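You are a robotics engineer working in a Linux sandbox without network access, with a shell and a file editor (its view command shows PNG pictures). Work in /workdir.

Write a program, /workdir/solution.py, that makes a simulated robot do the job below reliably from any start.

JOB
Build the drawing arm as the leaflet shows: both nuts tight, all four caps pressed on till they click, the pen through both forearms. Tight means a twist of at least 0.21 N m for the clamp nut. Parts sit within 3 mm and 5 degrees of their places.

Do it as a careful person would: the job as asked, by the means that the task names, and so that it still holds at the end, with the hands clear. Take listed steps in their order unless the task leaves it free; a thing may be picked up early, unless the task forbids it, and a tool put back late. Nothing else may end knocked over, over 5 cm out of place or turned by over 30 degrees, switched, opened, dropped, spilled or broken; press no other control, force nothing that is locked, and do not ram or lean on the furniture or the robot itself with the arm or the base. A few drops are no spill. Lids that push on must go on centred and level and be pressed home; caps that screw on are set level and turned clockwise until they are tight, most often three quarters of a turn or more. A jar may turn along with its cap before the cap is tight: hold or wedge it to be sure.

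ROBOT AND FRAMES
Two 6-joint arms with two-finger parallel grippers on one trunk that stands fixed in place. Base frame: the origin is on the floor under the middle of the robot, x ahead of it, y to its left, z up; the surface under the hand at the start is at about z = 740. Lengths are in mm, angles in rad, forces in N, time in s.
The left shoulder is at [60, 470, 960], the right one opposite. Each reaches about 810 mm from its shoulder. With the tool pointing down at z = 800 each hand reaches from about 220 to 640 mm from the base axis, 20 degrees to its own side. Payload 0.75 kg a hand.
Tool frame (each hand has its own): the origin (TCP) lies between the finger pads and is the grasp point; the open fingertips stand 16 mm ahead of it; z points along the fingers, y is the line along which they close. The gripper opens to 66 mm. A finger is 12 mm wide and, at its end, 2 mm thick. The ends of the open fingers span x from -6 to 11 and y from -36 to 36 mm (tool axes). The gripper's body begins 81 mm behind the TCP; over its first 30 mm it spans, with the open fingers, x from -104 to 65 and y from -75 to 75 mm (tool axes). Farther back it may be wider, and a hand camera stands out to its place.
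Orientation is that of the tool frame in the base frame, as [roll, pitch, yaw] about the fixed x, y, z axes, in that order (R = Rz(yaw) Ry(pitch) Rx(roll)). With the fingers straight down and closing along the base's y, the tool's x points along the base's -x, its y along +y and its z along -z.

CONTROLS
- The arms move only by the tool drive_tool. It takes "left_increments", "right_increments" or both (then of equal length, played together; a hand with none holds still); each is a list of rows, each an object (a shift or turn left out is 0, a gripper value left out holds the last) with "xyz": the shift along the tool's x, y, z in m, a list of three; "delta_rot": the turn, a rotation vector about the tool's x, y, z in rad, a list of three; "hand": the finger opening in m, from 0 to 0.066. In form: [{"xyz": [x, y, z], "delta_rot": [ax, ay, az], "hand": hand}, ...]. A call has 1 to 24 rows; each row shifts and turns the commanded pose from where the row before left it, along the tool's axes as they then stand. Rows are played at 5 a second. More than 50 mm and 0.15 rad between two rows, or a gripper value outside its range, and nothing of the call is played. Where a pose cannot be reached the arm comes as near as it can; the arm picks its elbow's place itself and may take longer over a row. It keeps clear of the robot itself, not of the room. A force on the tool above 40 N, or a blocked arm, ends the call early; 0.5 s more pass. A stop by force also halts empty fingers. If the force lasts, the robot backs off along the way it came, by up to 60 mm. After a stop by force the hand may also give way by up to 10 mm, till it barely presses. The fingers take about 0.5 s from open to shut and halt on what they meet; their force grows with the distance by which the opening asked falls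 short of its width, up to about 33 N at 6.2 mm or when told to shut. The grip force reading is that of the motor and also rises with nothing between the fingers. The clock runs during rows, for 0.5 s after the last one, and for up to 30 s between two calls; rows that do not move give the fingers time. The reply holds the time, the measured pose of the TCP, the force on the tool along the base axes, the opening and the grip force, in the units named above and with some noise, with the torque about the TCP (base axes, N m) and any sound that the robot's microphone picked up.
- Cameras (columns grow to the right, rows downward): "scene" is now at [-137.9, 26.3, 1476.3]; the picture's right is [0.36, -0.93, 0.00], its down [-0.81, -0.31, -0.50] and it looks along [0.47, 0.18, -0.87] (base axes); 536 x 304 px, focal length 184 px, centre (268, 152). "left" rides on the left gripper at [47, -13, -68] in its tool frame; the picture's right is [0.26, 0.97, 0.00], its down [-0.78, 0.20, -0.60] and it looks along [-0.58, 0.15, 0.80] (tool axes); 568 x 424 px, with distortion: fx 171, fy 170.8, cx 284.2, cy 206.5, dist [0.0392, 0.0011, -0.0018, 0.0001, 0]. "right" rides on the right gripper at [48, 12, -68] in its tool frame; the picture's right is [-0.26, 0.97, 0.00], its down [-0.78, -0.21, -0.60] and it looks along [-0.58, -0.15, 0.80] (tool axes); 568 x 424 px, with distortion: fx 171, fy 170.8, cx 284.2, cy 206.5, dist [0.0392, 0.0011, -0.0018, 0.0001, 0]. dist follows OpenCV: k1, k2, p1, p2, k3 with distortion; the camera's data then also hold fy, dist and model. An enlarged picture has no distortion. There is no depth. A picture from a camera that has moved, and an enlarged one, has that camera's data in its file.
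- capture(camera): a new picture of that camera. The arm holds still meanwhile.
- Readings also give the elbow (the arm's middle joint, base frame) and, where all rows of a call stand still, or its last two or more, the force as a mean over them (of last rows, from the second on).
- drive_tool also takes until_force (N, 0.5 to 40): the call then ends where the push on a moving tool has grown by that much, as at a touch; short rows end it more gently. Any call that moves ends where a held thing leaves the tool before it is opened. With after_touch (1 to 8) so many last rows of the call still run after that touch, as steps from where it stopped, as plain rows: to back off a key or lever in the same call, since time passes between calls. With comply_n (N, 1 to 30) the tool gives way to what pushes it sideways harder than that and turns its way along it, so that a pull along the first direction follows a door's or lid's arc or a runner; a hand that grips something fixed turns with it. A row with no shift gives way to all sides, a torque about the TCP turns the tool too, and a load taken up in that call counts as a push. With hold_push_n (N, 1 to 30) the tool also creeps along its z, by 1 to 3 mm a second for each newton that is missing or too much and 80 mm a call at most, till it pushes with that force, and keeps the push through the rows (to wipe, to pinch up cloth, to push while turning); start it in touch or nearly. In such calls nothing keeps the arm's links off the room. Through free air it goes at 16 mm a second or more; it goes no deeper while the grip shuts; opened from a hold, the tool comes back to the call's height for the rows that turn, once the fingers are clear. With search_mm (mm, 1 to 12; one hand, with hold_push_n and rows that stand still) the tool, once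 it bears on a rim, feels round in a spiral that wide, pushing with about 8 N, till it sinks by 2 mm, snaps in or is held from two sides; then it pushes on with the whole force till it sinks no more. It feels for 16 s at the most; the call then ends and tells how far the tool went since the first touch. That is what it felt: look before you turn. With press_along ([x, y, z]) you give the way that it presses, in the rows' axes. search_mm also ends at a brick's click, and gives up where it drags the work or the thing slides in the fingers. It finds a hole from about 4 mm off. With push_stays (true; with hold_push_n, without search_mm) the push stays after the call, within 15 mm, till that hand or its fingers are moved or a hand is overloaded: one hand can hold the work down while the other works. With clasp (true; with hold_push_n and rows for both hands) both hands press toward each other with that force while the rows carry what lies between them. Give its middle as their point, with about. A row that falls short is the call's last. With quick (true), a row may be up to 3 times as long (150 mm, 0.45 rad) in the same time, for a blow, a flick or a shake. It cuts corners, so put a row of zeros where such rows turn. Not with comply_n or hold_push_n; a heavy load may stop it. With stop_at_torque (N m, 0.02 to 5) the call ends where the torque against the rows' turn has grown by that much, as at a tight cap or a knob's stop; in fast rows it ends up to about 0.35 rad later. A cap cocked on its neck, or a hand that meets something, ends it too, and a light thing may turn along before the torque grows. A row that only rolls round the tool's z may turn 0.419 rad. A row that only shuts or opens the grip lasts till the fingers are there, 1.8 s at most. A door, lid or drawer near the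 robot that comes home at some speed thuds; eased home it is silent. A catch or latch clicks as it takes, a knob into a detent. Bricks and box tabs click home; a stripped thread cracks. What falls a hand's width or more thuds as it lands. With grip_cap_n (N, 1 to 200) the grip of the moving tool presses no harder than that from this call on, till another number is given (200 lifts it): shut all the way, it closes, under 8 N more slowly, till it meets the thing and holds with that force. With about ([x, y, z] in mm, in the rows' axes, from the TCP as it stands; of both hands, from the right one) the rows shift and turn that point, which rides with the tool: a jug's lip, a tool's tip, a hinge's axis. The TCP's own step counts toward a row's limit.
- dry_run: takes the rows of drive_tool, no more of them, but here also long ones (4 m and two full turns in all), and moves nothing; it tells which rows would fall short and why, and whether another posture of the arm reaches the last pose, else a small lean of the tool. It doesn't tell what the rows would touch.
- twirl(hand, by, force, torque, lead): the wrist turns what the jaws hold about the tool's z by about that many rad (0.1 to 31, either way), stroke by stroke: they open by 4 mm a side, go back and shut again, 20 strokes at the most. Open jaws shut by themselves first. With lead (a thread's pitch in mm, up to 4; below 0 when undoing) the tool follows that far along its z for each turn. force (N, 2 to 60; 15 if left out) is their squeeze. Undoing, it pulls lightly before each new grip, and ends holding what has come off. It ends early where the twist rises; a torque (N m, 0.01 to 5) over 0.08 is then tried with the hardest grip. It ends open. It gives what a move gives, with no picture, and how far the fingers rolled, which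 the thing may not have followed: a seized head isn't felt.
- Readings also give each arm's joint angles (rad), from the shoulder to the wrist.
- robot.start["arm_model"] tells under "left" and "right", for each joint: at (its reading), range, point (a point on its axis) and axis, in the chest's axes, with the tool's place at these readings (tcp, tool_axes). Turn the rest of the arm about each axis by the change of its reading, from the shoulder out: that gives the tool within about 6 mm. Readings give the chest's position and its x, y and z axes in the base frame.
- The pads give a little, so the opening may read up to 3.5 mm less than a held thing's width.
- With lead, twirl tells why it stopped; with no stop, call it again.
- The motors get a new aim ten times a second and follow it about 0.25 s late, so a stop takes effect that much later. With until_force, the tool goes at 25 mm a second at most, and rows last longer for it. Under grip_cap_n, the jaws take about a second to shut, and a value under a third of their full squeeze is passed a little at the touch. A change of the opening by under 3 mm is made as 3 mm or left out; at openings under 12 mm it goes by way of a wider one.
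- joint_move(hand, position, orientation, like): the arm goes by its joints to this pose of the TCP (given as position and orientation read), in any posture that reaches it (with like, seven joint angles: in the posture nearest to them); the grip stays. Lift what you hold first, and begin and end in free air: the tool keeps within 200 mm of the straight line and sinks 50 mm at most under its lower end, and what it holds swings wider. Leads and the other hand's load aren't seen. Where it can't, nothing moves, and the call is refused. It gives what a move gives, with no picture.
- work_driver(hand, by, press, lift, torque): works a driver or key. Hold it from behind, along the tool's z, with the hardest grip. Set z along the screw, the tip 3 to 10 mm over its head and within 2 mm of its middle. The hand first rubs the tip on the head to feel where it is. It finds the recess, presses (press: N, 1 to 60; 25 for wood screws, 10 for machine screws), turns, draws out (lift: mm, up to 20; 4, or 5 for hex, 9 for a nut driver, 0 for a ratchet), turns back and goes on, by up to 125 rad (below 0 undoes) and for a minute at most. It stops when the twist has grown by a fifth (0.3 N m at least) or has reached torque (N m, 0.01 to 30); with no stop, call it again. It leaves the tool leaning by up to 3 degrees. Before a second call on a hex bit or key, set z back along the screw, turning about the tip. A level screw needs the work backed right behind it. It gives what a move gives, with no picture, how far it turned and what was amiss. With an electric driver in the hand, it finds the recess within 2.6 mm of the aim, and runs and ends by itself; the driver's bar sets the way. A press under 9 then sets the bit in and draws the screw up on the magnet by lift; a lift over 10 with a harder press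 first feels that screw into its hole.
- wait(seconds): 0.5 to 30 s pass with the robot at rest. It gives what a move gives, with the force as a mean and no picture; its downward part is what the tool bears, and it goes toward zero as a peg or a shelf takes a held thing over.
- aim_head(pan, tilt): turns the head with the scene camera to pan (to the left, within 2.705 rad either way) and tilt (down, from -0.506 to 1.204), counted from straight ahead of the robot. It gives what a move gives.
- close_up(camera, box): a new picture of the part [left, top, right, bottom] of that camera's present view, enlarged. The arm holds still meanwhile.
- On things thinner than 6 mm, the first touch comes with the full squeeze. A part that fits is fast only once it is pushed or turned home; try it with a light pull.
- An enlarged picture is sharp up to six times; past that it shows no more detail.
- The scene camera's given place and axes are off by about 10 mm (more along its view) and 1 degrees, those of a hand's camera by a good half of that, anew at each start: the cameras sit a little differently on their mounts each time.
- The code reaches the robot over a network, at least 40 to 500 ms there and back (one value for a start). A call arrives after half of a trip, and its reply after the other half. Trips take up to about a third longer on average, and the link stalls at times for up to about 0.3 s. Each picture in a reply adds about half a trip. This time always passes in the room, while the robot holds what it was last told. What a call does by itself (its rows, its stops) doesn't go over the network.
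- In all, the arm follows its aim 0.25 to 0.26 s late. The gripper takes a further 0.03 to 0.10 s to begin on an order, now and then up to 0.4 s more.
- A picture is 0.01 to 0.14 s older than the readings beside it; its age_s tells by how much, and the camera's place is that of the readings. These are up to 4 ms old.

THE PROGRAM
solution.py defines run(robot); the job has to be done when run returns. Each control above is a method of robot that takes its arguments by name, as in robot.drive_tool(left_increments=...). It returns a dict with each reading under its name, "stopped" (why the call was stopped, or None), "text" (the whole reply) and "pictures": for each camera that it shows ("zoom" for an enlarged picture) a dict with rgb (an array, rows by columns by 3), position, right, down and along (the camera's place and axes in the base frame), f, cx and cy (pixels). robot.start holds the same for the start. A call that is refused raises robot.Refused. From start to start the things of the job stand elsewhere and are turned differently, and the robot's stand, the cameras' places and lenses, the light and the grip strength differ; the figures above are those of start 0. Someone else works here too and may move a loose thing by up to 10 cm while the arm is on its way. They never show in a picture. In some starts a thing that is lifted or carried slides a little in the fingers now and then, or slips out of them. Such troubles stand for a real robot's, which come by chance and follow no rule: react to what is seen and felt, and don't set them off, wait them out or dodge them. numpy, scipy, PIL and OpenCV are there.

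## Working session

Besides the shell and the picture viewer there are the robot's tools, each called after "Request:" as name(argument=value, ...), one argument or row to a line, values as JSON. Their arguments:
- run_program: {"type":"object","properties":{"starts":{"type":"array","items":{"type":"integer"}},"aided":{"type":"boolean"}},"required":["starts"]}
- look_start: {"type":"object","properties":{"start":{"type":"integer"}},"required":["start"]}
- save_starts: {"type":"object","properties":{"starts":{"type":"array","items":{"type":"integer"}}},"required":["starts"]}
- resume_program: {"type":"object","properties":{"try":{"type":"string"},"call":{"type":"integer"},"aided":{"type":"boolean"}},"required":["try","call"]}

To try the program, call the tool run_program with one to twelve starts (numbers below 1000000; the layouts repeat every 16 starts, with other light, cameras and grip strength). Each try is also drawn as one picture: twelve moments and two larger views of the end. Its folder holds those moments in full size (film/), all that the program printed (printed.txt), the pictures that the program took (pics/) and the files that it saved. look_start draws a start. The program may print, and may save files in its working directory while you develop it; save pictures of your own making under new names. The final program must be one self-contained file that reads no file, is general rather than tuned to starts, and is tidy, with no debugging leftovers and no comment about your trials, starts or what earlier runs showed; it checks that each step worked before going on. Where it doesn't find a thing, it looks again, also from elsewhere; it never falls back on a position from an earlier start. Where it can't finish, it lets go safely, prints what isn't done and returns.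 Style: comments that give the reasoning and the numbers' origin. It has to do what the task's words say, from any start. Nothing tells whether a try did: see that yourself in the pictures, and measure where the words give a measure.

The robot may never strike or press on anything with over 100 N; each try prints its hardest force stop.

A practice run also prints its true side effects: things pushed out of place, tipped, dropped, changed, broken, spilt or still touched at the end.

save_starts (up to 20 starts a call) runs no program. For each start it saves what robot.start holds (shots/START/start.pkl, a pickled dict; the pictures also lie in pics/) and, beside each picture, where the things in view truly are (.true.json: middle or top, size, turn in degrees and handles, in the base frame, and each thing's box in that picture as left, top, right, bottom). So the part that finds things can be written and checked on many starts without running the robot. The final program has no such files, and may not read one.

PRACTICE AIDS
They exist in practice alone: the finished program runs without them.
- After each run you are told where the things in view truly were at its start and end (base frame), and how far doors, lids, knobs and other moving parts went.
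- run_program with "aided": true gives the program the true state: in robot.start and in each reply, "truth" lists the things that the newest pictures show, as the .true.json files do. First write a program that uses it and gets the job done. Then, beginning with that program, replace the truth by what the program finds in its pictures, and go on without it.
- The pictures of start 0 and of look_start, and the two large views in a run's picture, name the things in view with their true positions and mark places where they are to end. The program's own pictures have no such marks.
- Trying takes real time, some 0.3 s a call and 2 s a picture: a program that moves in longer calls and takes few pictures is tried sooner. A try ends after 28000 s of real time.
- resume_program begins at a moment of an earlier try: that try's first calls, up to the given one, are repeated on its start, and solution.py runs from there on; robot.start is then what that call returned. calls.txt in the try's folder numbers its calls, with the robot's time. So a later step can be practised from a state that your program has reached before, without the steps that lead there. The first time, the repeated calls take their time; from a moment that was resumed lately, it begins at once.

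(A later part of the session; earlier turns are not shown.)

```bash
cd /workdir && cat src/head.txt src/a_geom.py src/b_vision.py
```

```text
"""Builds the drawing arm from its kit.

Every part is a known solid, so it is found, and later checked, by fitting its edges to enlarged pictures.
The arms' readings are some degrees off; they are calibrated first, with the base as the target. Each part
is then looked at, picked up, measured in the hand together with its seat, and let down by feel. The nuts
are turned until the wrist stalls, and each cap is pressed until it is heard to click. After a mishap the
hand is freed, the table is looked over again, and the same step is tried anew.
"""
import collections
import contextlib
import functools
import itertools
import math

import cv2
import numpy as np
from scipy.optimize import least_squares
from scipy.spatial.transform import Rotation

# ----------------------------------------------------------------------------------------------
# Poses: 4 x 4 matrices, lengths in mm.
# ----------------------------------------------------------------------------------------------

X, Y, Z = np.eye(3)
inv = np.linalg.inv
rad = np.radians


def norm(v):
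    return float(np.linalg.norm(v))


def score_of(found):
    return found[0]


def unit(v):
    return v / np.maximum(np.linalg.norm(v, axis=-1, keepdims=True), 1e-12)


def wrap(angle, period=2 * np.pi):
    return (angle + period / 2) % period - period / 2


def frame(place=(0, 0, 0), axes=np.eye(3)):
    pose = np.eye(4)
    pose[:3, :3], pose[:3, 3] = axes, place
    return pose


def shift(x=0.0, y=0.0, z=0.0):
    return frame((x, y, z))


def turn(vector):
    return frame(axes=cv2.Rodrigues(np.asarray(vector, float))[0])


def flat(x, y, z, yaw=0.0):
    """The pose of something that stands level."""
    return shift(x, y, z) @ turn(Z * yaw)


def at(pose, points):
    return np.asarray(points, float) @ pose[:3, :3].T + pose[:3, 3]


def yaw_of(pose):
    return float(np.arctan2(pose[1, 0] - pose[0, 1], pose[0, 0] + pose[1, 1]))


def tilt_of(pose):
    return float(np.arccos(np.clip(pose[2, 2], -1, 1)))


def twist(pose):
    """A pose as six numbers: its shift and its rotation vector."""
    return np.r_[pose[:3, 3], Rotation.from_matrix(pose[:3, :3]).as_rotvec()]


def untwist(six):
    return frame(six[:3], Rotation.from_rotvec(six[3:]).as_matrix())


def gap(a, b):
    """The shift and the turn, both in the outer axes, that lead from pose a to pose b."""
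    return np.r_[b[:3, 3] - a[:3, 3], Rotation.from_matrix(b[:3, :3] @ a[:3, :3].T).as_rotvec()]


def moved(pose, six):
    """The pose after a shift and a turn about its own origin, both given in the outer axes."""
    return frame(pose[:3, 3] + six[:3], turn(six[3:])[:3, :3] @ pose[:3, :3])


def skew(axis):
    """The matrix with which v @ matrix is the axis cross v."""
    x, y, z = axis
    return np.array([[0, z, -y], [-z, 0, x], [y, -x, 0]])


def cross(a, b):
    return b @ skew(a)


def angle_about(axis, a, b):
    """The turn about an axis that brings a as near to b as it can; either may be a stack of vectors."""
    return np.arctan2((cross(axis, a) * b).sum(-1), (a * b).sum(-1) - (a @ axis) * (b @ axis))


def rotated(axis, angle, v):
    """Vectors turned about an axis, each by its own angle."""
    along, angle = (v @ axis)[..., None] * axis, angle[..., None]
    return along + (v - along) * np.cos(angle) + cross(axis, v) * np.sin(angle)


def swing(a, b):
    """The shortest turn that takes direction a to direction b."""
    axis = np.cross(a, b)
    return turn(unit(axis) * np.arctan2(norm(axis), a @ b))


# ----------------------------------------------------------------------------------------------
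# Shapes: solids that hide things, and edges that a camera can see.
# ----------------------------------------------------------------------------------------------

class Shape:
    """A rigid thing made of convex blocks and upright cylinders, in its own frame."""

    def __init__(self, spacing=1.5):
        self.spacing = spacing
        self.blocks, self.cylinders = [], []
        # One row a sample: point, tangent, the normals of the two faces that meet there, rounding.
        self.edges = np.zeros((0, 13))
        self.pieces = []  # the corners of each solid
        self.mouths = []  # a blind hole's rim at the lower end, and where it would be if the thing were upside down

    def corners(self):
        return np.vstack(self.pieces)

    def _add(self, points, *rest):
        n = len(points)
        columns = [np.broadcast_to(c, (n, 3)) for c in rest[:3]] + [np.full((n, 1), rest[3])]
        self.edges = np.vstack([self.edges, np.hstack([points] + columns)])

    def line(self, a, b, face1, face2, rounding=0.0):
        a, b = np.asarray(a, float), np.asarray(b, float)
        n = max(2, int(round(norm(b - a) / self.spacing)))
        steps = (np.arange(n)[:, None] + 0.5) / n
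        self._add(a + steps * (b - a), unit(b - a), face1, face2, rounding)
        return self

    def rim(self, x, y, z, radius, up=1, hole=False, rounding=0.0):
        n = max(20, int(2 * np.pi * radius / self.spacing))
        angle = np.arange(n) * 2 * np.pi / n
        out = np.c_[np.cos(angle), np.sin(angle), 0 * angle]
        self._add([x, y, z] + radius * out, np.cross(Z, out), up * Z, -out if hole else out, rounding)
        return self

    def box(self, xs, ys, zs, rounding=0.0, pose=np.eye(4), solid=True):
        limits = np.sort(np.array([xs, ys, zs], float), axis=1)
        axes = pose[:3, :3].T
        for k in range(3):
            i, j = (k + 1) % 3, (k + 2) % 3
            for si in (0, 1):
                for sj in (0, 1):
                    ends = np.zeros((2, 3))
                    ends[:, k] = limits[k] + [rounding, -rounding]
                    ends[:, i], ends[:, j] = limits[i, si], limits[j, sj]
                    self.line(*at(pose, ends), axes[i] * (2 * si - 1), axes[j] * (2 * sj - 1), rounding)
        corners = at(pose, np.array(np.meshgrid(*limits)).reshape(3, -1).T)
        if solid:
            normals = np.vstack([axes, -axes])
            self.blocks.append((normals, (corners @ normals.T).max(0)))
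            self.pieces.append(corners)
        return self

    def taper(self, foot, head):
        """A convex solid between two polygons with as many corners each."""
        corners, n = np.vstack([foot, head]).astype(float), len(foot)
        faces = [list(range(n)), list(range(n, 2 * n))] + [[k, (k + 1) % n, n + (k + 1) % n, n + k] for k in range(n)]
        normals = np.array([np.linalg.svd(corners[f] - corners[f].mean(0))[2][2] for f in faces])
        normals *= np.sign(((np.array([corners[f].mean(0) for f in faces]) - corners.mean(0)) * normals).sum(1))[:, None]
        for i, j in itertools.combinations(range(n + 2), 2):
            shared = sorted(set(faces[i]) & set(faces[j]))
            if len(shared) == 2:
                self.line(*corners[shared], normals[i], normals[j])
        self.blocks.append((normals, (corners @ normals.T).max(0)))
        self.pieces.append(corners)
        return self

    def cylinder(self, x, y, radius, z0, z1, rounding=0.0):
        self.cylinders.append((x, y, radius, z0, z1))
        angle = np.arange(12) * np.pi / 6
        ring = np.c_[x + radius * np.cos(angle), y + radius * np.sin(angle)]
        self.pieces.append(np.vstack([np.c_[ring, np.full(12, z)] for z in (z0, z1)]))
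        return self.rim(x, y, z0, radius, -1, rounding=rounding).rim(x, y, z1, radius, rounding=rounding)

    def join(self, other, edges=True):
        self.blocks += other.blocks
        self.cylinders += other.cylinders
        self.pieces += other.pieces
        self.edges = np.vstack([self.edges, other.edges]) if edges else self.edges
        return self

    def holds(self, points, margin):
        """Whether any of the points lies in this shape, grown by the margin."""
        for normals, offsets in self.blocks:
            if (points @ normals.T < offsets + margin).all(1).any():
                return True
        for x, y, radius, z0, z1 in self.cylinders:
            if ((np.hypot(points[:, 0] - x, points[:, 1] - y) < radius + margin)
                    & (points[:, 2] > z0 - margin) & (points[:, 2] < z1 + margin)).any():
                return True
        return False

    def hides(self, points, eye, margin):
        """Which points this shape, grown by the margin, hides from the eye (all in its frame)."""
        way = eye - points
        hidden = np.zeros(len(points), bool)
        with np.errstate(divide='ignore', invalid='ignore'):
            for normals, offsets in self.blocks:
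                rate = way @ normals.T + 1e-12
                t = (offsets + margin - points @ normals.T) / rate
                hidden |= np.where(rate < 0, t, 0).max(1).clip(0) < np.where(rate > 0, t, 1).min(1).clip(None, 1)
            for x, y, radius, z0, z1 in self.cylinders:
                off = points[:, :2] - [x, y]
                a, b = (way[:, :2] ** 2).sum(1) + 1e-12, (off * way[:, :2]).sum(1)
                root = np.sqrt(b * b - a * ((off ** 2).sum(1) - (radius + margin) ** 2))
                ends = np.sort((np.array([z0 - margin, z1 + margin]) - points[:, 2:]) / (way[:, 2:] + 1e-12))
                hidden |= (np.maximum((-b - root) / a, ends[:, 0]).clip(0)
                           < np.minimum((-b + root) / a, ends[:, 1]).clip(None, 1))
        return hidden

    def seen_edges(self, eye):
        """The edge samples that face the eye: points, tangents, and whether each is on the outline."""
        point, tangent, face1, face2 = np.split(self.edges[:, :12], 4, axis=1)
        rounding = self.edges[:, 12:]
        sight = unit(eye - point)
        front1, front2 = (face1 * sight).sum(1) > 0.03, (face2 * sight).sum(1) > 0.03
        outline = front1 ^ front2
        middle = unit(face1 + face2)
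        across = unit(np.cross(tangent, sight))
        flip = np.where((across * middle).sum(1, keepdims=True) < 0, -1, 1)
        # A rounded edge shows where the line of sight grazes it, or else at its middle.
        point = point - rounding * (face1 + face2 - np.where(outline[:, None], across * flip, middle))
        keep = front1 | front2
        points, tangents, outlines = [point[keep]], [(tangent * flip)[keep]], [outline[keep]]
        for x, y, radius, z0, z1 in self.cylinders:
            off = eye[:2] - [x, y]
            n = int((z1 - z0) / self.spacing)
            if norm(off) > radius and n > 1:
                for side in (1, -1):
                    angle = np.arctan2(off[1], off[0]) + side * np.arccos(radius / norm(off))
                    height = z0 + (np.arange(n) + 0.5) / n * (z1 - z0)
                    points.append(np.c_[np.full((n, 2), [x, y] + radius * np.array([np.cos(angle), np.sin(angle)])),
                                        height])
                    tangents.append(np.tile(side * Z, (n, 1)))
                    outlines.append(np.ones(n, bool))
        point, tangent, outline = np.vstack(points), np.vstack(tangents), np.concatenate(outlines)
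        keep = ~self.hides(point, eye, -0.45)
        return point[keep], tangent[keep], outline[keep]
# ----------------------------------------------------------------------------------------------
# Pictures, and fitting shapes to the edges in them.
# ----------------------------------------------------------------------------------------------

class View:
    """One enlarged (so undistorted) picture with its camera's pose."""

    def __init__(self, picture, gain=1.0):
        self.rgb, self.gain = picture['rgb'], gain
        self.f, self.centre = picture['f'], np.array([picture['cx'], picture['cy']])
        self.size = np.array(self.rgb.shape[1::-1])
        self.pose = camera_pose(picture)
        self.smooth = cv2.GaussianBlur(self.rgb.astype(np.float32), (0, 0), 0.8)
        self.blockers = []  # (shape, pose, margin) of what rides with the camera
        self.responses = {}

    def pixels(self, points):
        """Pixel places of points given in the camera's frame."""
        return self.centre + self.f * points[..., :2] / np.maximum(points[..., 2:], 1.0)

    def project(self, points):
        return self.pixels(at(inv(self.pose), points))

    def rays(self, pixel):
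        pixel = np.asarray(pixel, float)
        return np.concatenate([(pixel - self.centre) / self.f, np.ones_like(pixel[..., :1])], -1) @ self.pose[:3, :3].T

    def shows(self, pixel, shape, pose):
        """Which pixels look at a shape."""
        eye = self.pose[:3, 3]
        return shape.hides(at(inv(pose), eye + 3000 * self.rays(pixel)), at(inv(pose), eye), 0)

    def on_level(self, pixel, height):
        """Where the rays through these pixels meet a level plane."""
        way = self.rays(pixel)
        return self.pose[:3, 3] + way * (height - self.pose[2, 3]) / way[..., 2:]

    def inside(self, pixel, margin=3):
        return ((pixel > margin) & (pixel < self.size - 1 - margin)).all(-1)

    def sample(self, pixel, image=None):
        pixel = pixel.astype(np.float32)
        return cv2.remap(self.smooth if image is None else image, pixel[..., 0], pixel[..., 1],
                         cv2.INTER_LINEAR, borderMode=cv2.BORDER_REPLICATE)

    def hsv(self):
        return cv2.cvtColor((self.smooth * self.gain / 255).astype(np.float32), cv2.COLOR_RGB2HSV)

    def painted(self, *paints):
        """Which pixels show one of these paints."""
        if paints not in self.responses:
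            hue, saturation, value = np.moveaxis(self.hsv, 2, 0)
            self.responses[paints] = np.any([((hue - h0) % 360 <= h1 - h0) & (saturation >= s0) & (saturation <= s1)
                                             & (value >= v0) & (value <= v1)
                                             for h0, h1, s0, s1, v0, v1 in paints], 0).astype(np.uint8)
        return self.responses[paints]


def camera_pose(picture):
    axes = np.array([picture['right'], picture['down'], picture['along']]).T
    return frame(picture['position'], Rotation.from_matrix(axes).as_matrix())


def edge_samples(view, shape, pose, blockers=()):
    """Visible edge samples: points in the shape's frame, pixels, outward pixel normals, outline flags."""
    to_camera = inv(view.pose) @ pose
    point, tangent, outline = shape.seen_edges(inv(to_camera)[:3, 3])
    seen = at(to_camera, point)
    pixel = view.pixels(seen)
    along = view.pixels(at(to_camera, point + 0.1 * tangent)) - pixel
    # An edge that points nearly at the camera is too short in the picture to be measured.
    keep = view.inside(pixel) & (seen[:, 2] > 10) & (np.linalg.norm(along, axis=1) > 0.025 * view.f / seen[:, 2])
    for other, other_pose, margin in [*view.blockers, *blockers]:
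        index = np.flatnonzero(keep)
        keep[index] = ~other.hides(at(inv(other_pose) @ pose, point[index]),
                                   at(inv(other_pose), view.pose[:3, 3]), margin)
    normal = unit(along[:, ::-1] * [-1, 1])
    return point[keep], pixel[keep], normal[keep], outline[keep]


def edge_candidates(view, pixel, normal, reach):
    """The four clearest colour steps along each normal: their offsets (px) and strengths (0 to 1)."""
    offsets = np.arange(-reach - 2, reach + 3, 1.0)
    line = pixel[:, None] + offsets[:, None] * normal[:, None]
    side = normal[:, None, ::-1] * [1, -1]
    colour = sum(view.sample(line + k * side) for k in (-1.5, 0, 1.5)) / 3
    step = np.linalg.norm(colour[:, 2:] - colour[:, :-2], axis=2)
    # Steps in a dark place are smaller, so they are measured against the brightness there.
    contrast = step / (colour[:, 1:-1].mean(2) + 40)
    a, b, c = step[:, :-2], step[:, 1:-1], step[:, 2:]
    peak = (b > a) & (b >= c)
    strength = np.where(peak, contrast[:, 1:-1], 0)
    place = offsets[2:-2] + 0.5 * (a - c) / np.minimum(a - 2 * b + c, -1e-6)
    best = np.argsort(-strength, axis=1)[:, :4]
    strength = np.take_along_axis(strength, best, 1)
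    return np.take_along_axis(place, best, 1), np.clip((strength - 0.03) / 0.15, 0, 1)


def fit(sights, pose, spread, reaches=(8, 4, 3), prior=None):
    """Refines the pose of a rigid group so that its edges lie on the pictures' edges.

    sights: (view, shape, the shape's pose in the group, blockers) for each shape and picture.
    spread: the doubt of the prior pose along and about the group's axes (mm, rad).
    Returns the pose, the share of the edge samples that found an edge within about a pixel, and
    the information (inverse covariance) of the pose in the group's axes.
    """
    prior = pose if prior is None else prior
    stiffness = np.diag(1 / np.square(np.maximum(spread, 1e-5)))
    share, hessian = 0.0, stiffness
    for reach in reaches:
        matches = []
        for view, shape, offset, blockers in sights:
            point, pixel, normal, _ = edge_samples(view, shape, pose @ offset, blockers)
            if len(point):
                matches.append((view, at(offset, point), pixel, normal) + edge_candidates(view, pixel, normal, reach))
        if not matches:
            return pose, 0.0, stiffness
        for width in np.geomspace(max(reach / 2, 1.0), max(reach / 5, 0.6), 5):
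            hessian, gradient = stiffness.copy(), stiffness @ twist(inv(pose) @ prior)
            hits = []
            for view, point, pixel, normal, place, strength in matches:
                to_camera = inv(view.pose) @ pose
                seen = at(to_camera, point)
                miss = place - ((view.pixels(seen) - pixel) * normal).sum(1, keepdims=True)
                weight = strength * np.exp(-0.5 * (miss / width) ** 2)
                hits.append(((strength > 0.05) & (np.abs(miss) < 1.3)).any(1))
                weight /= weight.sum(1, keepdims=True) + 0.15
                slope = np.c_[normal, -(normal * seen[:, :2]).sum(1) / seen[:, 2]] * view.f / seen[:, 2:]
                slope = slope @ to_camera[:3, :3]
                jacobian = np.c_[slope, np.cross(point, slope)]
                # Neighbouring samples share their errors, so each counts as if good to 2 px only.
                hessian += jacobian.T @ (jacobian * weight.sum(1, keepdims=True)) / (2 * max(width, 1)) ** 2
                gradient += jacobian.T @ (weight * miss).sum(1) / (2 * max(width, 1)) ** 2
            pose = pose @ untwist(np.linalg.solve(hessian, gradient))
            share = float(np.concatenate(hits).mean())
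    return pose, share, hessian


def edge_maps(view, step):
    """For eight directions, how clear an edge of that direction lies at or next to each pixel (0 to 1)."""
    if step not in view.responses:
        small = cv2.resize(view.smooth, None, fx=1 / step, fy=1 / step, interpolation=cv2.INTER_AREA)
        across, down = (cv2.Sobel(small, -1, *order) / 4 for order in ((1, 0), (0, 1)))
        maps = []
        for angle in np.arange(8) * np.pi / 8:
            c, s = math.cos(angle), math.sin(angle)
            response = np.linalg.norm(c * across + s * down, axis=2) - np.linalg.norm(c * down - s * across, axis=2)
            response = cv2.dilate(np.clip(response / (small.mean(2) + 40) / 0.2, 0, 1), np.ones((3, 3)))
            maps.append(np.pad(cv2.GaussianBlur(response, (0, 0), 1.2), 64))
        view.responses[step] = maps
    return view.responses[step]


def slide(view, shape, pose, reach, blockers=(), level=True):
    """Shifts a shape across the picture, by up to reach mm, to where it lies best on edges: (score, pose).

    It keeps its height, or with level false its distance from the camera.
    """
    _, pixel, normal, _ = edge_samples(view, shape, pose, blockers)
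    if len(pixel) < 10:
        return 0.0, pose
    depth = at(inv(view.pose) @ pose, shape.corners.mean(0))[2]
    step = 1 if np.ptp(pixel, axis=0).max() < 60 else 2
    n = int(np.clip(reach * view.f / depth / step, 1, 60))
    maps, every = edge_maps(view, step), len(pixel) // 300 + 1
    sector = np.round(np.arctan2(normal[:, 1], normal[:, 0]) * 8 / np.pi).astype(int) % 8
    corner = np.round((pixel + 0.5) / step - 0.5).astype(int) + 64 - n
    score = np.mean([maps[k][v:v + 2 * n + 1, u:u + 2 * n + 1] for k, (u, v) in zip(sector[::every], corner[::every])], 0)
    v, u = np.unravel_index(score.argmax(), score.shape)
    move = view.pose[:3, :2] @ [u - n, v - n] * step * depth / view.f
    sight = unit(at(pose, shape.corners.mean(0)) + move - view.pose[:3, 3])
    if level and sight[2] < -0.2:
        move -= sight * move[2] / sight[2]
    return float(score.max()), frame(move) @ pose


def stitch(pictures):
    """One picture from enlarged ones that a camera took without moving."""
    f = min(picture['f'] for picture in pictures)
    spans = np.array([(np.array([[0, 0], p['rgb'].shape[1::-1]]) - [p['cx'], p['cy']]) * f / p['f'] for p in pictures])
    centre, size = -spans[:, 0].min(0), (spans[:, 1].max(0) - spans[:, 0].min(0)).astype(int)
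    rgb = np.zeros((size[1], size[0], 3), np.uint8)
    for p in pictures:
        scale = f / p['f']
        warp = np.c_[scale * np.eye(2), centre - scale * np.array([p['cx'], p['cy']])]
        cv2.warpAffine(p['rgb'], warp, tuple(size), rgb, borderMode=cv2.BORDER_TRANSPARENT)
    return {**pictures[0], 'rgb': rgb, 'f': f, 'cx': centre[0], 'cy': centre[1]}
```

```bash
cd /workdir && cat src/c_kit.py src/e_calibrate.py
```

```text
# ----------------------------------------------------------------------------------------------
# The kit. Sizes were measured on close-ups of the parts. A part's frame has z up as it is built
# in, with the origin on its underside, on the axis of the hole that it is put on by.
# The base's frame has its origin under the plate's middle and x toward the studs.
# ----------------------------------------------------------------------------------------------

TABLE, MAT = 740.0, 750.0          # the table's top, and that of the mat which the kit lies on
STUD = np.array([67.0, 57.2])      # the left stud; the right side mirrors the left one
POCKET = np.array([52.7, 30.1])    # the left pocket's middle
SLATE_X = -76.2                    # the middle between the slate's guides
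SHAFT_X = -10.0                    # a servo's shaft, from the servo's middle
UPPER, FORE = 65.0, 105.0          # from joint to joint on an upper arm and on a forearm


def base_shape():
    shape = Shape().box((-117.5, 117.5), (-100, 100), (2, 10), 0.8).box((90, 114), (-40, 40), (10, 22), 1.5)
    for side in (1, -1):
        x, y = STUD * [1, side]
        shape.cylinder(x, y, 7, 10, 45.2).cylinder(x, y, 4, 45.2, 68.1).rim(x, y, 69, 3)
        pocket = shift(*POCKET * [1, side])
        shape.box((-23.4, 23.4), (-13.35, 13.35), (10, 22), 0.3, pocket, solid=False)
        for k in (1, -1):
            shape.line(*at(pocket, [(-20.4, k * 10.4, 22), (20.4, k * 10.4, 22)]), Z, -k * Y)
            shape.line(*at(pocket, [(k * 20.4, -10.4, 22), (k * 20.4, 10.4, 22)]), Z, -k * X)
            shape.join(Shape().box((-23.4, 23.4), (k * 10.4, k * 13.35), (10, 22), 0, pocket), edges=False)
            shape.join(Shape().box((k * 20.4, k * 23.4), (-13.35, 13.35), (10, 22), 0, pocket), edges=False)
            shape.box((SLATE_X + k * 28.8, SLATE_X + k * 33.8), (side * 30.2, side * 50), (10, 14), 0.3)
        shape.box((SLATE_X - 20, SLATE_X + 20), (side * 55.9, side * 60.9), (10, 14), 0.3)
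    return shape


def servo_shape():
    def square(half, z):
        return at(flat(SHAFT_X, 0, z, np.pi / 4), [(half, half, 0), (-half, half, 0), (-half, -half, 0), (half, -half, 0)])

    shape = Shape(1).box((-20, 20), (-10, 10), (0, 36), 1)
    shape.join(Shape().cylinder(SHAFT_X, 0, 7.5, 36, 38), edges=False)  # black on black
    shape.taper(square(3.7, 38), square(3.7, 51.1)).taper(square(3.7, 51.1), square(2.85, 52))
    shape.cylinder(SHAFT_X, 0, 2.85, 52, 59).rim(SHAFT_X, 0, 60, 1.85)
    for z, k in itertools.product((14.3, 25.3), (1, -1)):  # the purple band
        shape.line((-19, k * 10, z), (19, k * 10, z), k * Y, k * Y).line((k * 20, -9, z), (k * 20, 9, z), k * X, k * X)
    return shape


def upper_arm_shape():
    shape = Shape(1).box((-9, 9), (-9, 9), (0, 14), 0.3).box((9, UPPER), (-9, 9), (0, 8), 0.6)
    shape.cylinder(UPPER, 0, 9, 0, 8, 0.5).cylinder(UPPER, 0, 4, 8, 34.8).rim(UPPER, 0, 36, 2.8)
    for k in range(4):
        a, b, inward = at(turn(Z * k * np.pi / 2), [(3.9, -3.9, 14), (3.9, 3.9, 14), -X])
        shape.line(a, b, Z, inward)
    return shape


def forearm_shape(foot):
    shape = Shape(1).box((5, FORE - 8), (-7, 7), (0, 10), 0.8)
    shape.cylinder(0, 0, 9, 0, 10, 0.4).cylinder(FORE, 0, 11, 0, 10, 0.4)
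    shape.rim(0, 0, 10, 4.2, hole=True, rounding=0.3).rim(FORE, 0, 10, 6, hole=True, rounding=0.3)
    return shape.cylinder(82.4, 0, 2.4, -40, 0, 0.8) if foot else shape


def cap_shape(radius, hole):
    shape = Shape(1).cylinder(0, 0, radius, 0, 10.9).rim(0, 0, 7.8, radius).rim(0, 0, 0, hole, -1, hole=True)
    shape.pieces[0] = np.vstack([shape.pieces[0], [0, 0, 13]])  # the dome's top
    shape.mouths = [Shape(1).rim(0, 0, 0, hole, -1), Shape(1).rim(0, 0, 10.9, hole)]
    return shape


def bush_shape(radius, hole, low, high, rounding):
    shape = Shape(1).cylinder(0, 0, radius, low, high, rounding)
    return shape.rim(0, 0, high, hole, hole=True, rounding=rounding).rim(0, 0, low, hole, -1, True, rounding)


def nut_shape():
    return bush_shape(13.95, 4.38, 4, 14, 0).cylinder(0, 0, 9, 0, 4).rim(0, 0, 0, 4.38, -1, hole=True)


def bar_shape():
    shape = Shape(1).box((-70, 70), (-9, 9), (0, 8), 0.4)
    return shape.rim(STUD[1], 0, 8, 4.6, hole=True).rim(-STUD[1], 0, 8, 4.6, hole=True)


def pen_shape():
    shape = Shape(1).cylinder(0, 0, 5.5, 12, 105, 1.0)
    shape.pieces.append(np.zeros((1, 3)))  # the tip
    return shape


BASE = base_shape()
MAT_SHAPE = Shape(6).box((-187, 172), (-430, 430), (-10, 0))  # in the frame of the base as it first stands
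# The leaflet (A3) stands behind the mat and leans back; these steps in the same frame take it in with room to spare.
LEAFLET = functools.reduce(lambda shape, z: shape.box((192 + 0.4 * z, 400), (-230, 230), (z, z + 25)), range(0, 300, 25), Shape(99))

# Paints: hue (degrees), saturation and value, each from and to, with the mat's colour scaled to MAT_COLOUR.
MAT_COLOUR = np.array([105.0, 125.0, 140.0])
TEAL, PURPLE, GREEN = (160, 198, 0.43, 1, 0.2, 9), (250, 295, 0.3, 1, 0.15, 9), (105, 155, 0.3, 1, 0.15, 9)
YELLOW, ORANGE, RED = (40, 62, 0.55, 1, 0.35, 9), (14, 33, 0.55, 1, 0.35, 9), (340, 372, 0.4, 1, 0.2, 9)
BLUE, BLACK, BRASS = (208, 235, 0.5, 1, 0.25, 9), (0, 360, 0, 0.3, 0, 0.43), (30, 62, 0.5, 1, 0.12, 9)
WHITE, GREY, PRINTED_TEAL = (0, 360, 0, 0.16, 0.6, 9), (0, 360, 0, 0.14, 0.3, 9), (150, 200, 0.2, 1, 0.1, 9)

UPRIGHT, OVER = np.eye(4), turn(X * np.pi)
SIDES = [turn(X * np.pi / 2), turn(-X * np.pi / 2)]
ENDS = [turn(Y * np.pi / 2), turn(-Y * np.pi / 2)]


class Kind:
    """What is known about one kind of part.

    rests: the ways it can lie. fold: how many turns about its z look alike (24 for round parts).
    grips: (middle of the pads, line of closing, width, cost). stand: (height it is kept at, the stand's shape).
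    marks: (paint, points that show it) to find the part by, where that is not simply its one paint at its middle.
    """

    def __init__(self, name, count, shape, paints, rests, fold, grips, stand=None, marks=()):
        self.name, self.count, self.shape, self.paints = name, count, shape, paints
        self.rests, self.fold, self.grips, self.stand, self.marks = rests, fold, grips, stand, marks
        self.middle = (shape.corners.min(0) + shape.corners.max(0)) / 2
        self.radius = float(np.linalg.norm(shape.corners - self.middle, axis=1).max())
        self.alike = [turn(Z * 2 * np.pi * k / fold) for k in range(fold)]

    def lying(self, rest, x, y, level, yaw):
        """Its pose when it lies on a level with its middle at x, y."""
        pose = turn(Z * yaw) @ rest
        return frame([*([x, y] - at(pose, self.middle)[:2]), level - at(pose, self.shape.corners)[:, 2].min()]) @ pose


def along(places, height, width, lever=60):
    """Grips across a long part. The farther from its hole, the more a push on it turns the part in the fingers."""
    return [((x, 0, height), Y, width, abs(x) / 60 + max(abs(x) - lever, 0) / 8) for x in places]


FOREARM_GRIPS = along([22, 38, 54], 6, 14, 18) + [((0, 0, 7), turn(Z * a)[:3, 1], 18, abs(a)) for a in (0, -0.2, 0.2, -0.4, 0.4)]


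def sleepers(places, length):
    shape = Shape(3)
    for x in places:
        shape.box((x - 5, x + 5), (-length / 2, length / 2), (-8, -0.5))
    return 8.0, shape


SERVO = Kind('servo', 2, servo_shape(), [PURPLE, BLACK, BRASS], [UPRIGHT] + SIDES + ENDS, 1,
             along([0, 8], 20, 20) + [((0, 0, 20), X, 40, 0.2), ((0, 0, 27), X, 40, 0.4), ((0, 0, 27), Y, 20, 0.4), ((8, 0, 27), Y, 20, 0.5)],
             marks=[(BRASS, [(SHAFT_X, 0, z) for z in (43, 47, 51, 55)]),
                    (PURPLE, [(k * x, k * y, 20) for x, y in ((20, 0), (10, 10), (-10, 10)) for k in (1, -1)])])
SLATE = Kind('slate', 1, Shape().box((-55, 55), (-28, 28), (0, 6), 0.6), [WHITE], [UPRIGHT], 2,
             along([0, -12, 12], 5.5, 56), sleepers((-35, 35), 68))
BAR = Kind('clamp bar', 1, bar_shape(), [GREY], [UPRIGHT], 2, along([0, -15, 15, -44, 44], 5.5, 18, 30), sleepers((-30, 30), 32))
NUT = Kind('nut', 2, nut_shape(), [PURPLE], [UPRIGHT, OVER, SIDES[0]], 24, [((0, 0, 8.5), Y, 28, 0)])
UPPER_ARM = Kind('upper arm', 2, upper_arm_shape(), [YELLOW], [UPRIGHT, turn(Y * 0.33) @ OVER] + SIDES, 1,
                 along([0], 7, 18) + along([18, 32, 46], 5.5, 18, 13) + [((0, 0, 10.5), Y, 18, 0.15), ((UPPER, 0, 25), X, 8, 4.5)])
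SHAFT_CAP = Kind('shaft cap', 2, cap_shape(9, 3.6), [GREEN], [UPRIGHT, OVER, SIDES[0]], 24, [((0, 0, 6.5), Y, 18, 0)])
RING = Kind('ring', 2, bush_shape(9, 4.2, 0, 10, 0.4), [WHITE], [UPRIGHT, SIDES[0]], 24, [((0, 0, 5.5), Y, 18, 0)])
FOOTED = Kind('footed forearm', 1, forearm_shape(True), [BLUE], [UPRIGHT, OVER] + SIDES, 1,
              FOREARM_GRIPS + [((82.4, 0, -22), X, 4.8, 4.5)],
              (40.0, Shape(3).cylinder(0, 0, 8, -40, -0.5).cylinder(0, 0, 3.5, -0.5, 10)))
PLAIN = Kind('plain forearm', 1, forearm_shape(False), [ORANGE], [UPRIGHT], 1,
             FOREARM_GRIPS, sleepers((23, 83), 32))
ELBOW_CAP = Kind('elbow cap', 2, cap_shape(7.5, 4.7), [RED], [UPRIGHT, OVER, SIDES[0]], 24, [((0, 0, 6.5), Y, 15, 0)])
PEN = Kind('pen', 1, pen_shape(), [GREEN], [UPRIGHT, SIDES[0]], 24, [((0, 0, 88), Y, 11, 0), ((0, 0, 76), Y, 11, 0.3)],
           (0.0, Shape(3).box((-17, 17), (-17, 17), (0, 36))), [(GREEN, [(0, 0, z) for z in (45, 70, 95)])])
STAND_DEPTH = {FOOTED: 10.5, PEN: 36.0}  # these two stay upright only on their stands, which they go into this deep
KINDS = [SERVO, SLATE, BAR, NUT, UPPER_ARM, SHAFT_CAP, RING, FOOTED, PLAIN, ELBOW_CAP, PEN]


@functools.lru_cache(None)
def fingers_shape(opening):
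    """Both fingers in the tool's frame: a wedge at the tip, and a thicker root behind it."""
    shape = Shape(2)
    for side in (1, -1):
        def section(z, x0, x1, thickness):
            inner, outer = side * (opening / 2 + 0.2), side * (opening / 2 + 0.2 + thickness)
            return [(x0, inner, z), (x1, inner, z), (x1, outer, z), (x0, outer, z)]
        shape.taper(section(16, -1.6, 8.2, 2.5), section(-35, -11.3, 21.2, 13.7))
        shape.taper(section(-35, -11.3, 27, 15), section(-55, -16, 31, 20))
        shape.taper(section(-55, -16, 31, 20), section(-81, -20, 22, 20))
    return shape


# The gripper's body within the bounds that the robot's description gives: the fingers' rail, the
# bracket on the -x side, and the hand's camera on its stalk.
PALM_BOXES = [((-34, 34), (-79, 79), (-115, -80)), ((-104, -25), (-26, 26), (-150, -83)),
              ((25, 64), (-26, 26), (-95, -58)), ((-45, 45), (-45, 45), (-230, -88))]
PALM = functools.reduce(lambda shape, box: shape.box(*box), PALM_BOXES, Shape(5))
PALM_POINTS = np.array([point for box in PALM_BOXES
                        for point in itertools.product(*(np.linspace(a, b, int((b - a) / 14) + 2) for a, b in box))
                        if any(value in ends for value, ends in zip(point, box))])
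PAD = np.array([3.4, 0, 12])  # the point of the pads that a part is gripped at
# ----------------------------------------------------------------------------------------------
# Calibration. The readings are some degrees off, but nearly all of that is a fixed error in each
# joint's zero, in the arm's foot and in the camera's mount. The base serves as the target.
# ----------------------------------------------------------------------------------------------

def sight_base(view, guess, doubt):
    """The base's pose in one picture, whose camera may be off by doubt (1: some 30 mm and 4 degrees)."""
    shape, eye = BASE, view.pose[:3, 3]
    tries = []
    for roll, scale in itertools.product((0, -0.05, 0.05), repeat=2):
        pose = view.pose @ turn(Z * roll * doubt) @ inv(view.pose) @ guess
        tries.append(slide(view, shape, frame((pose[:3, 3] - eye) * scale * doubt) @ pose, 50 * doubt, level=False))
    pose = max(tries, key=lambda found: found[0])[1]
    return fit([(view, shape, np.eye(4), ())], pose, (30, 30, 30, 0.1, 0.1, 0.1), (16, 12, 8, 4, 3))


def calibration_poses(arm, base, count):
    """Views of the base from high enough to be safe, as unlike one another in the joints as can be."""
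    random, found = np.random.default_rng(0), []
    for _ in range(6000):
        place = base[:3, 3] + random.uniform([-260, -150, 150], [60, 330, 240]) * [1, arm.sign, 1]
        lean = turn(Z * random.uniform(-np.pi, np.pi))[:3, 0] * random.uniform(0, 0.75)
        pose = frame(place) @ turn(lean) @ turn(Z * random.uniform(-np.pi, np.pi)) @ DOWN
        x, y, z = at(inv(pose @ arm.mount) @ base, [30, 0, 10])
        # The upper part of a hand's picture is free of fingers.
        if abs(x) < 0.6 * z and -0.75 * z < y < -0.15 * z and z < 400 and place[0] > 250 and arm.strain(pose) < 0.9:
            found.append(arm.angles_for(pose))
    found = np.array(found)
    spread = found / found.std(0)
    chosen = [0]
    while len(chosen) < count:
        chosen.append(int(np.linalg.norm(spread[:, None] - spread[chosen], axis=2).min(1).argmax()))
    return sorted(found[chosen], key=lambda angles: angles[5])


def solve_calibration(arms, sightings, guess):
    """Fits the arms' errors and the base's place to (arm, joint angles, base as seen by the camera, information)."""
    # The errors to be expected, from the robot's description: foot, camera mount, joint zeros.
    usual = np.r_[3, 3, 3, 0.01, 0.01, 0.005, 6, 6, 8, 0.01, 0.01, 0.01, [0.03] * 6]
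    floor = np.diag(np.square([0.2, 0.2, 0.2, 0.001, 0.001, 0.001]))  # what this error model leaves unexplained
    weights = [np.linalg.cholesky(inv(inv(information) + floor)).T for *_, information in sightings]

    def apply(x):
        for arm, errors in zip(arms, x[3:].reshape(len(arms), -1) * usual):
            arm.foot = frame(arm.chain.shoulder) @ untwist(errors[:6]) @ frame(-arm.chain.shoulder)
            arm.mount, arm.zero = arm.given_mount @ untwist(errors[6:12]), errors[12:]
        return flat(guess[0, 3] + 30 * x[0], guess[1, 3] + 30 * x[1], MAT, yaw_of(guess) + 0.1 * x[2])

    def misses(x):
        back = inv(apply(x))
        return np.concatenate([x] + [weight @ twist(back @ arm.pose_at(angles) @ arm.mount @ seen)
                                     for (arm, angles, seen, _), weight in zip(sightings, weights)])

    start = least_squares(misses, np.zeros(3 + 18 * len(arms)), max_nfev=8).x
    result = least_squares(misses, start, loss='soft_l1', f_scale=2.0, max_nfev=15)
    return apply(result.x), np.linalg.norm(result.fun[len(start):].reshape(-1, 6), axis=1)
```

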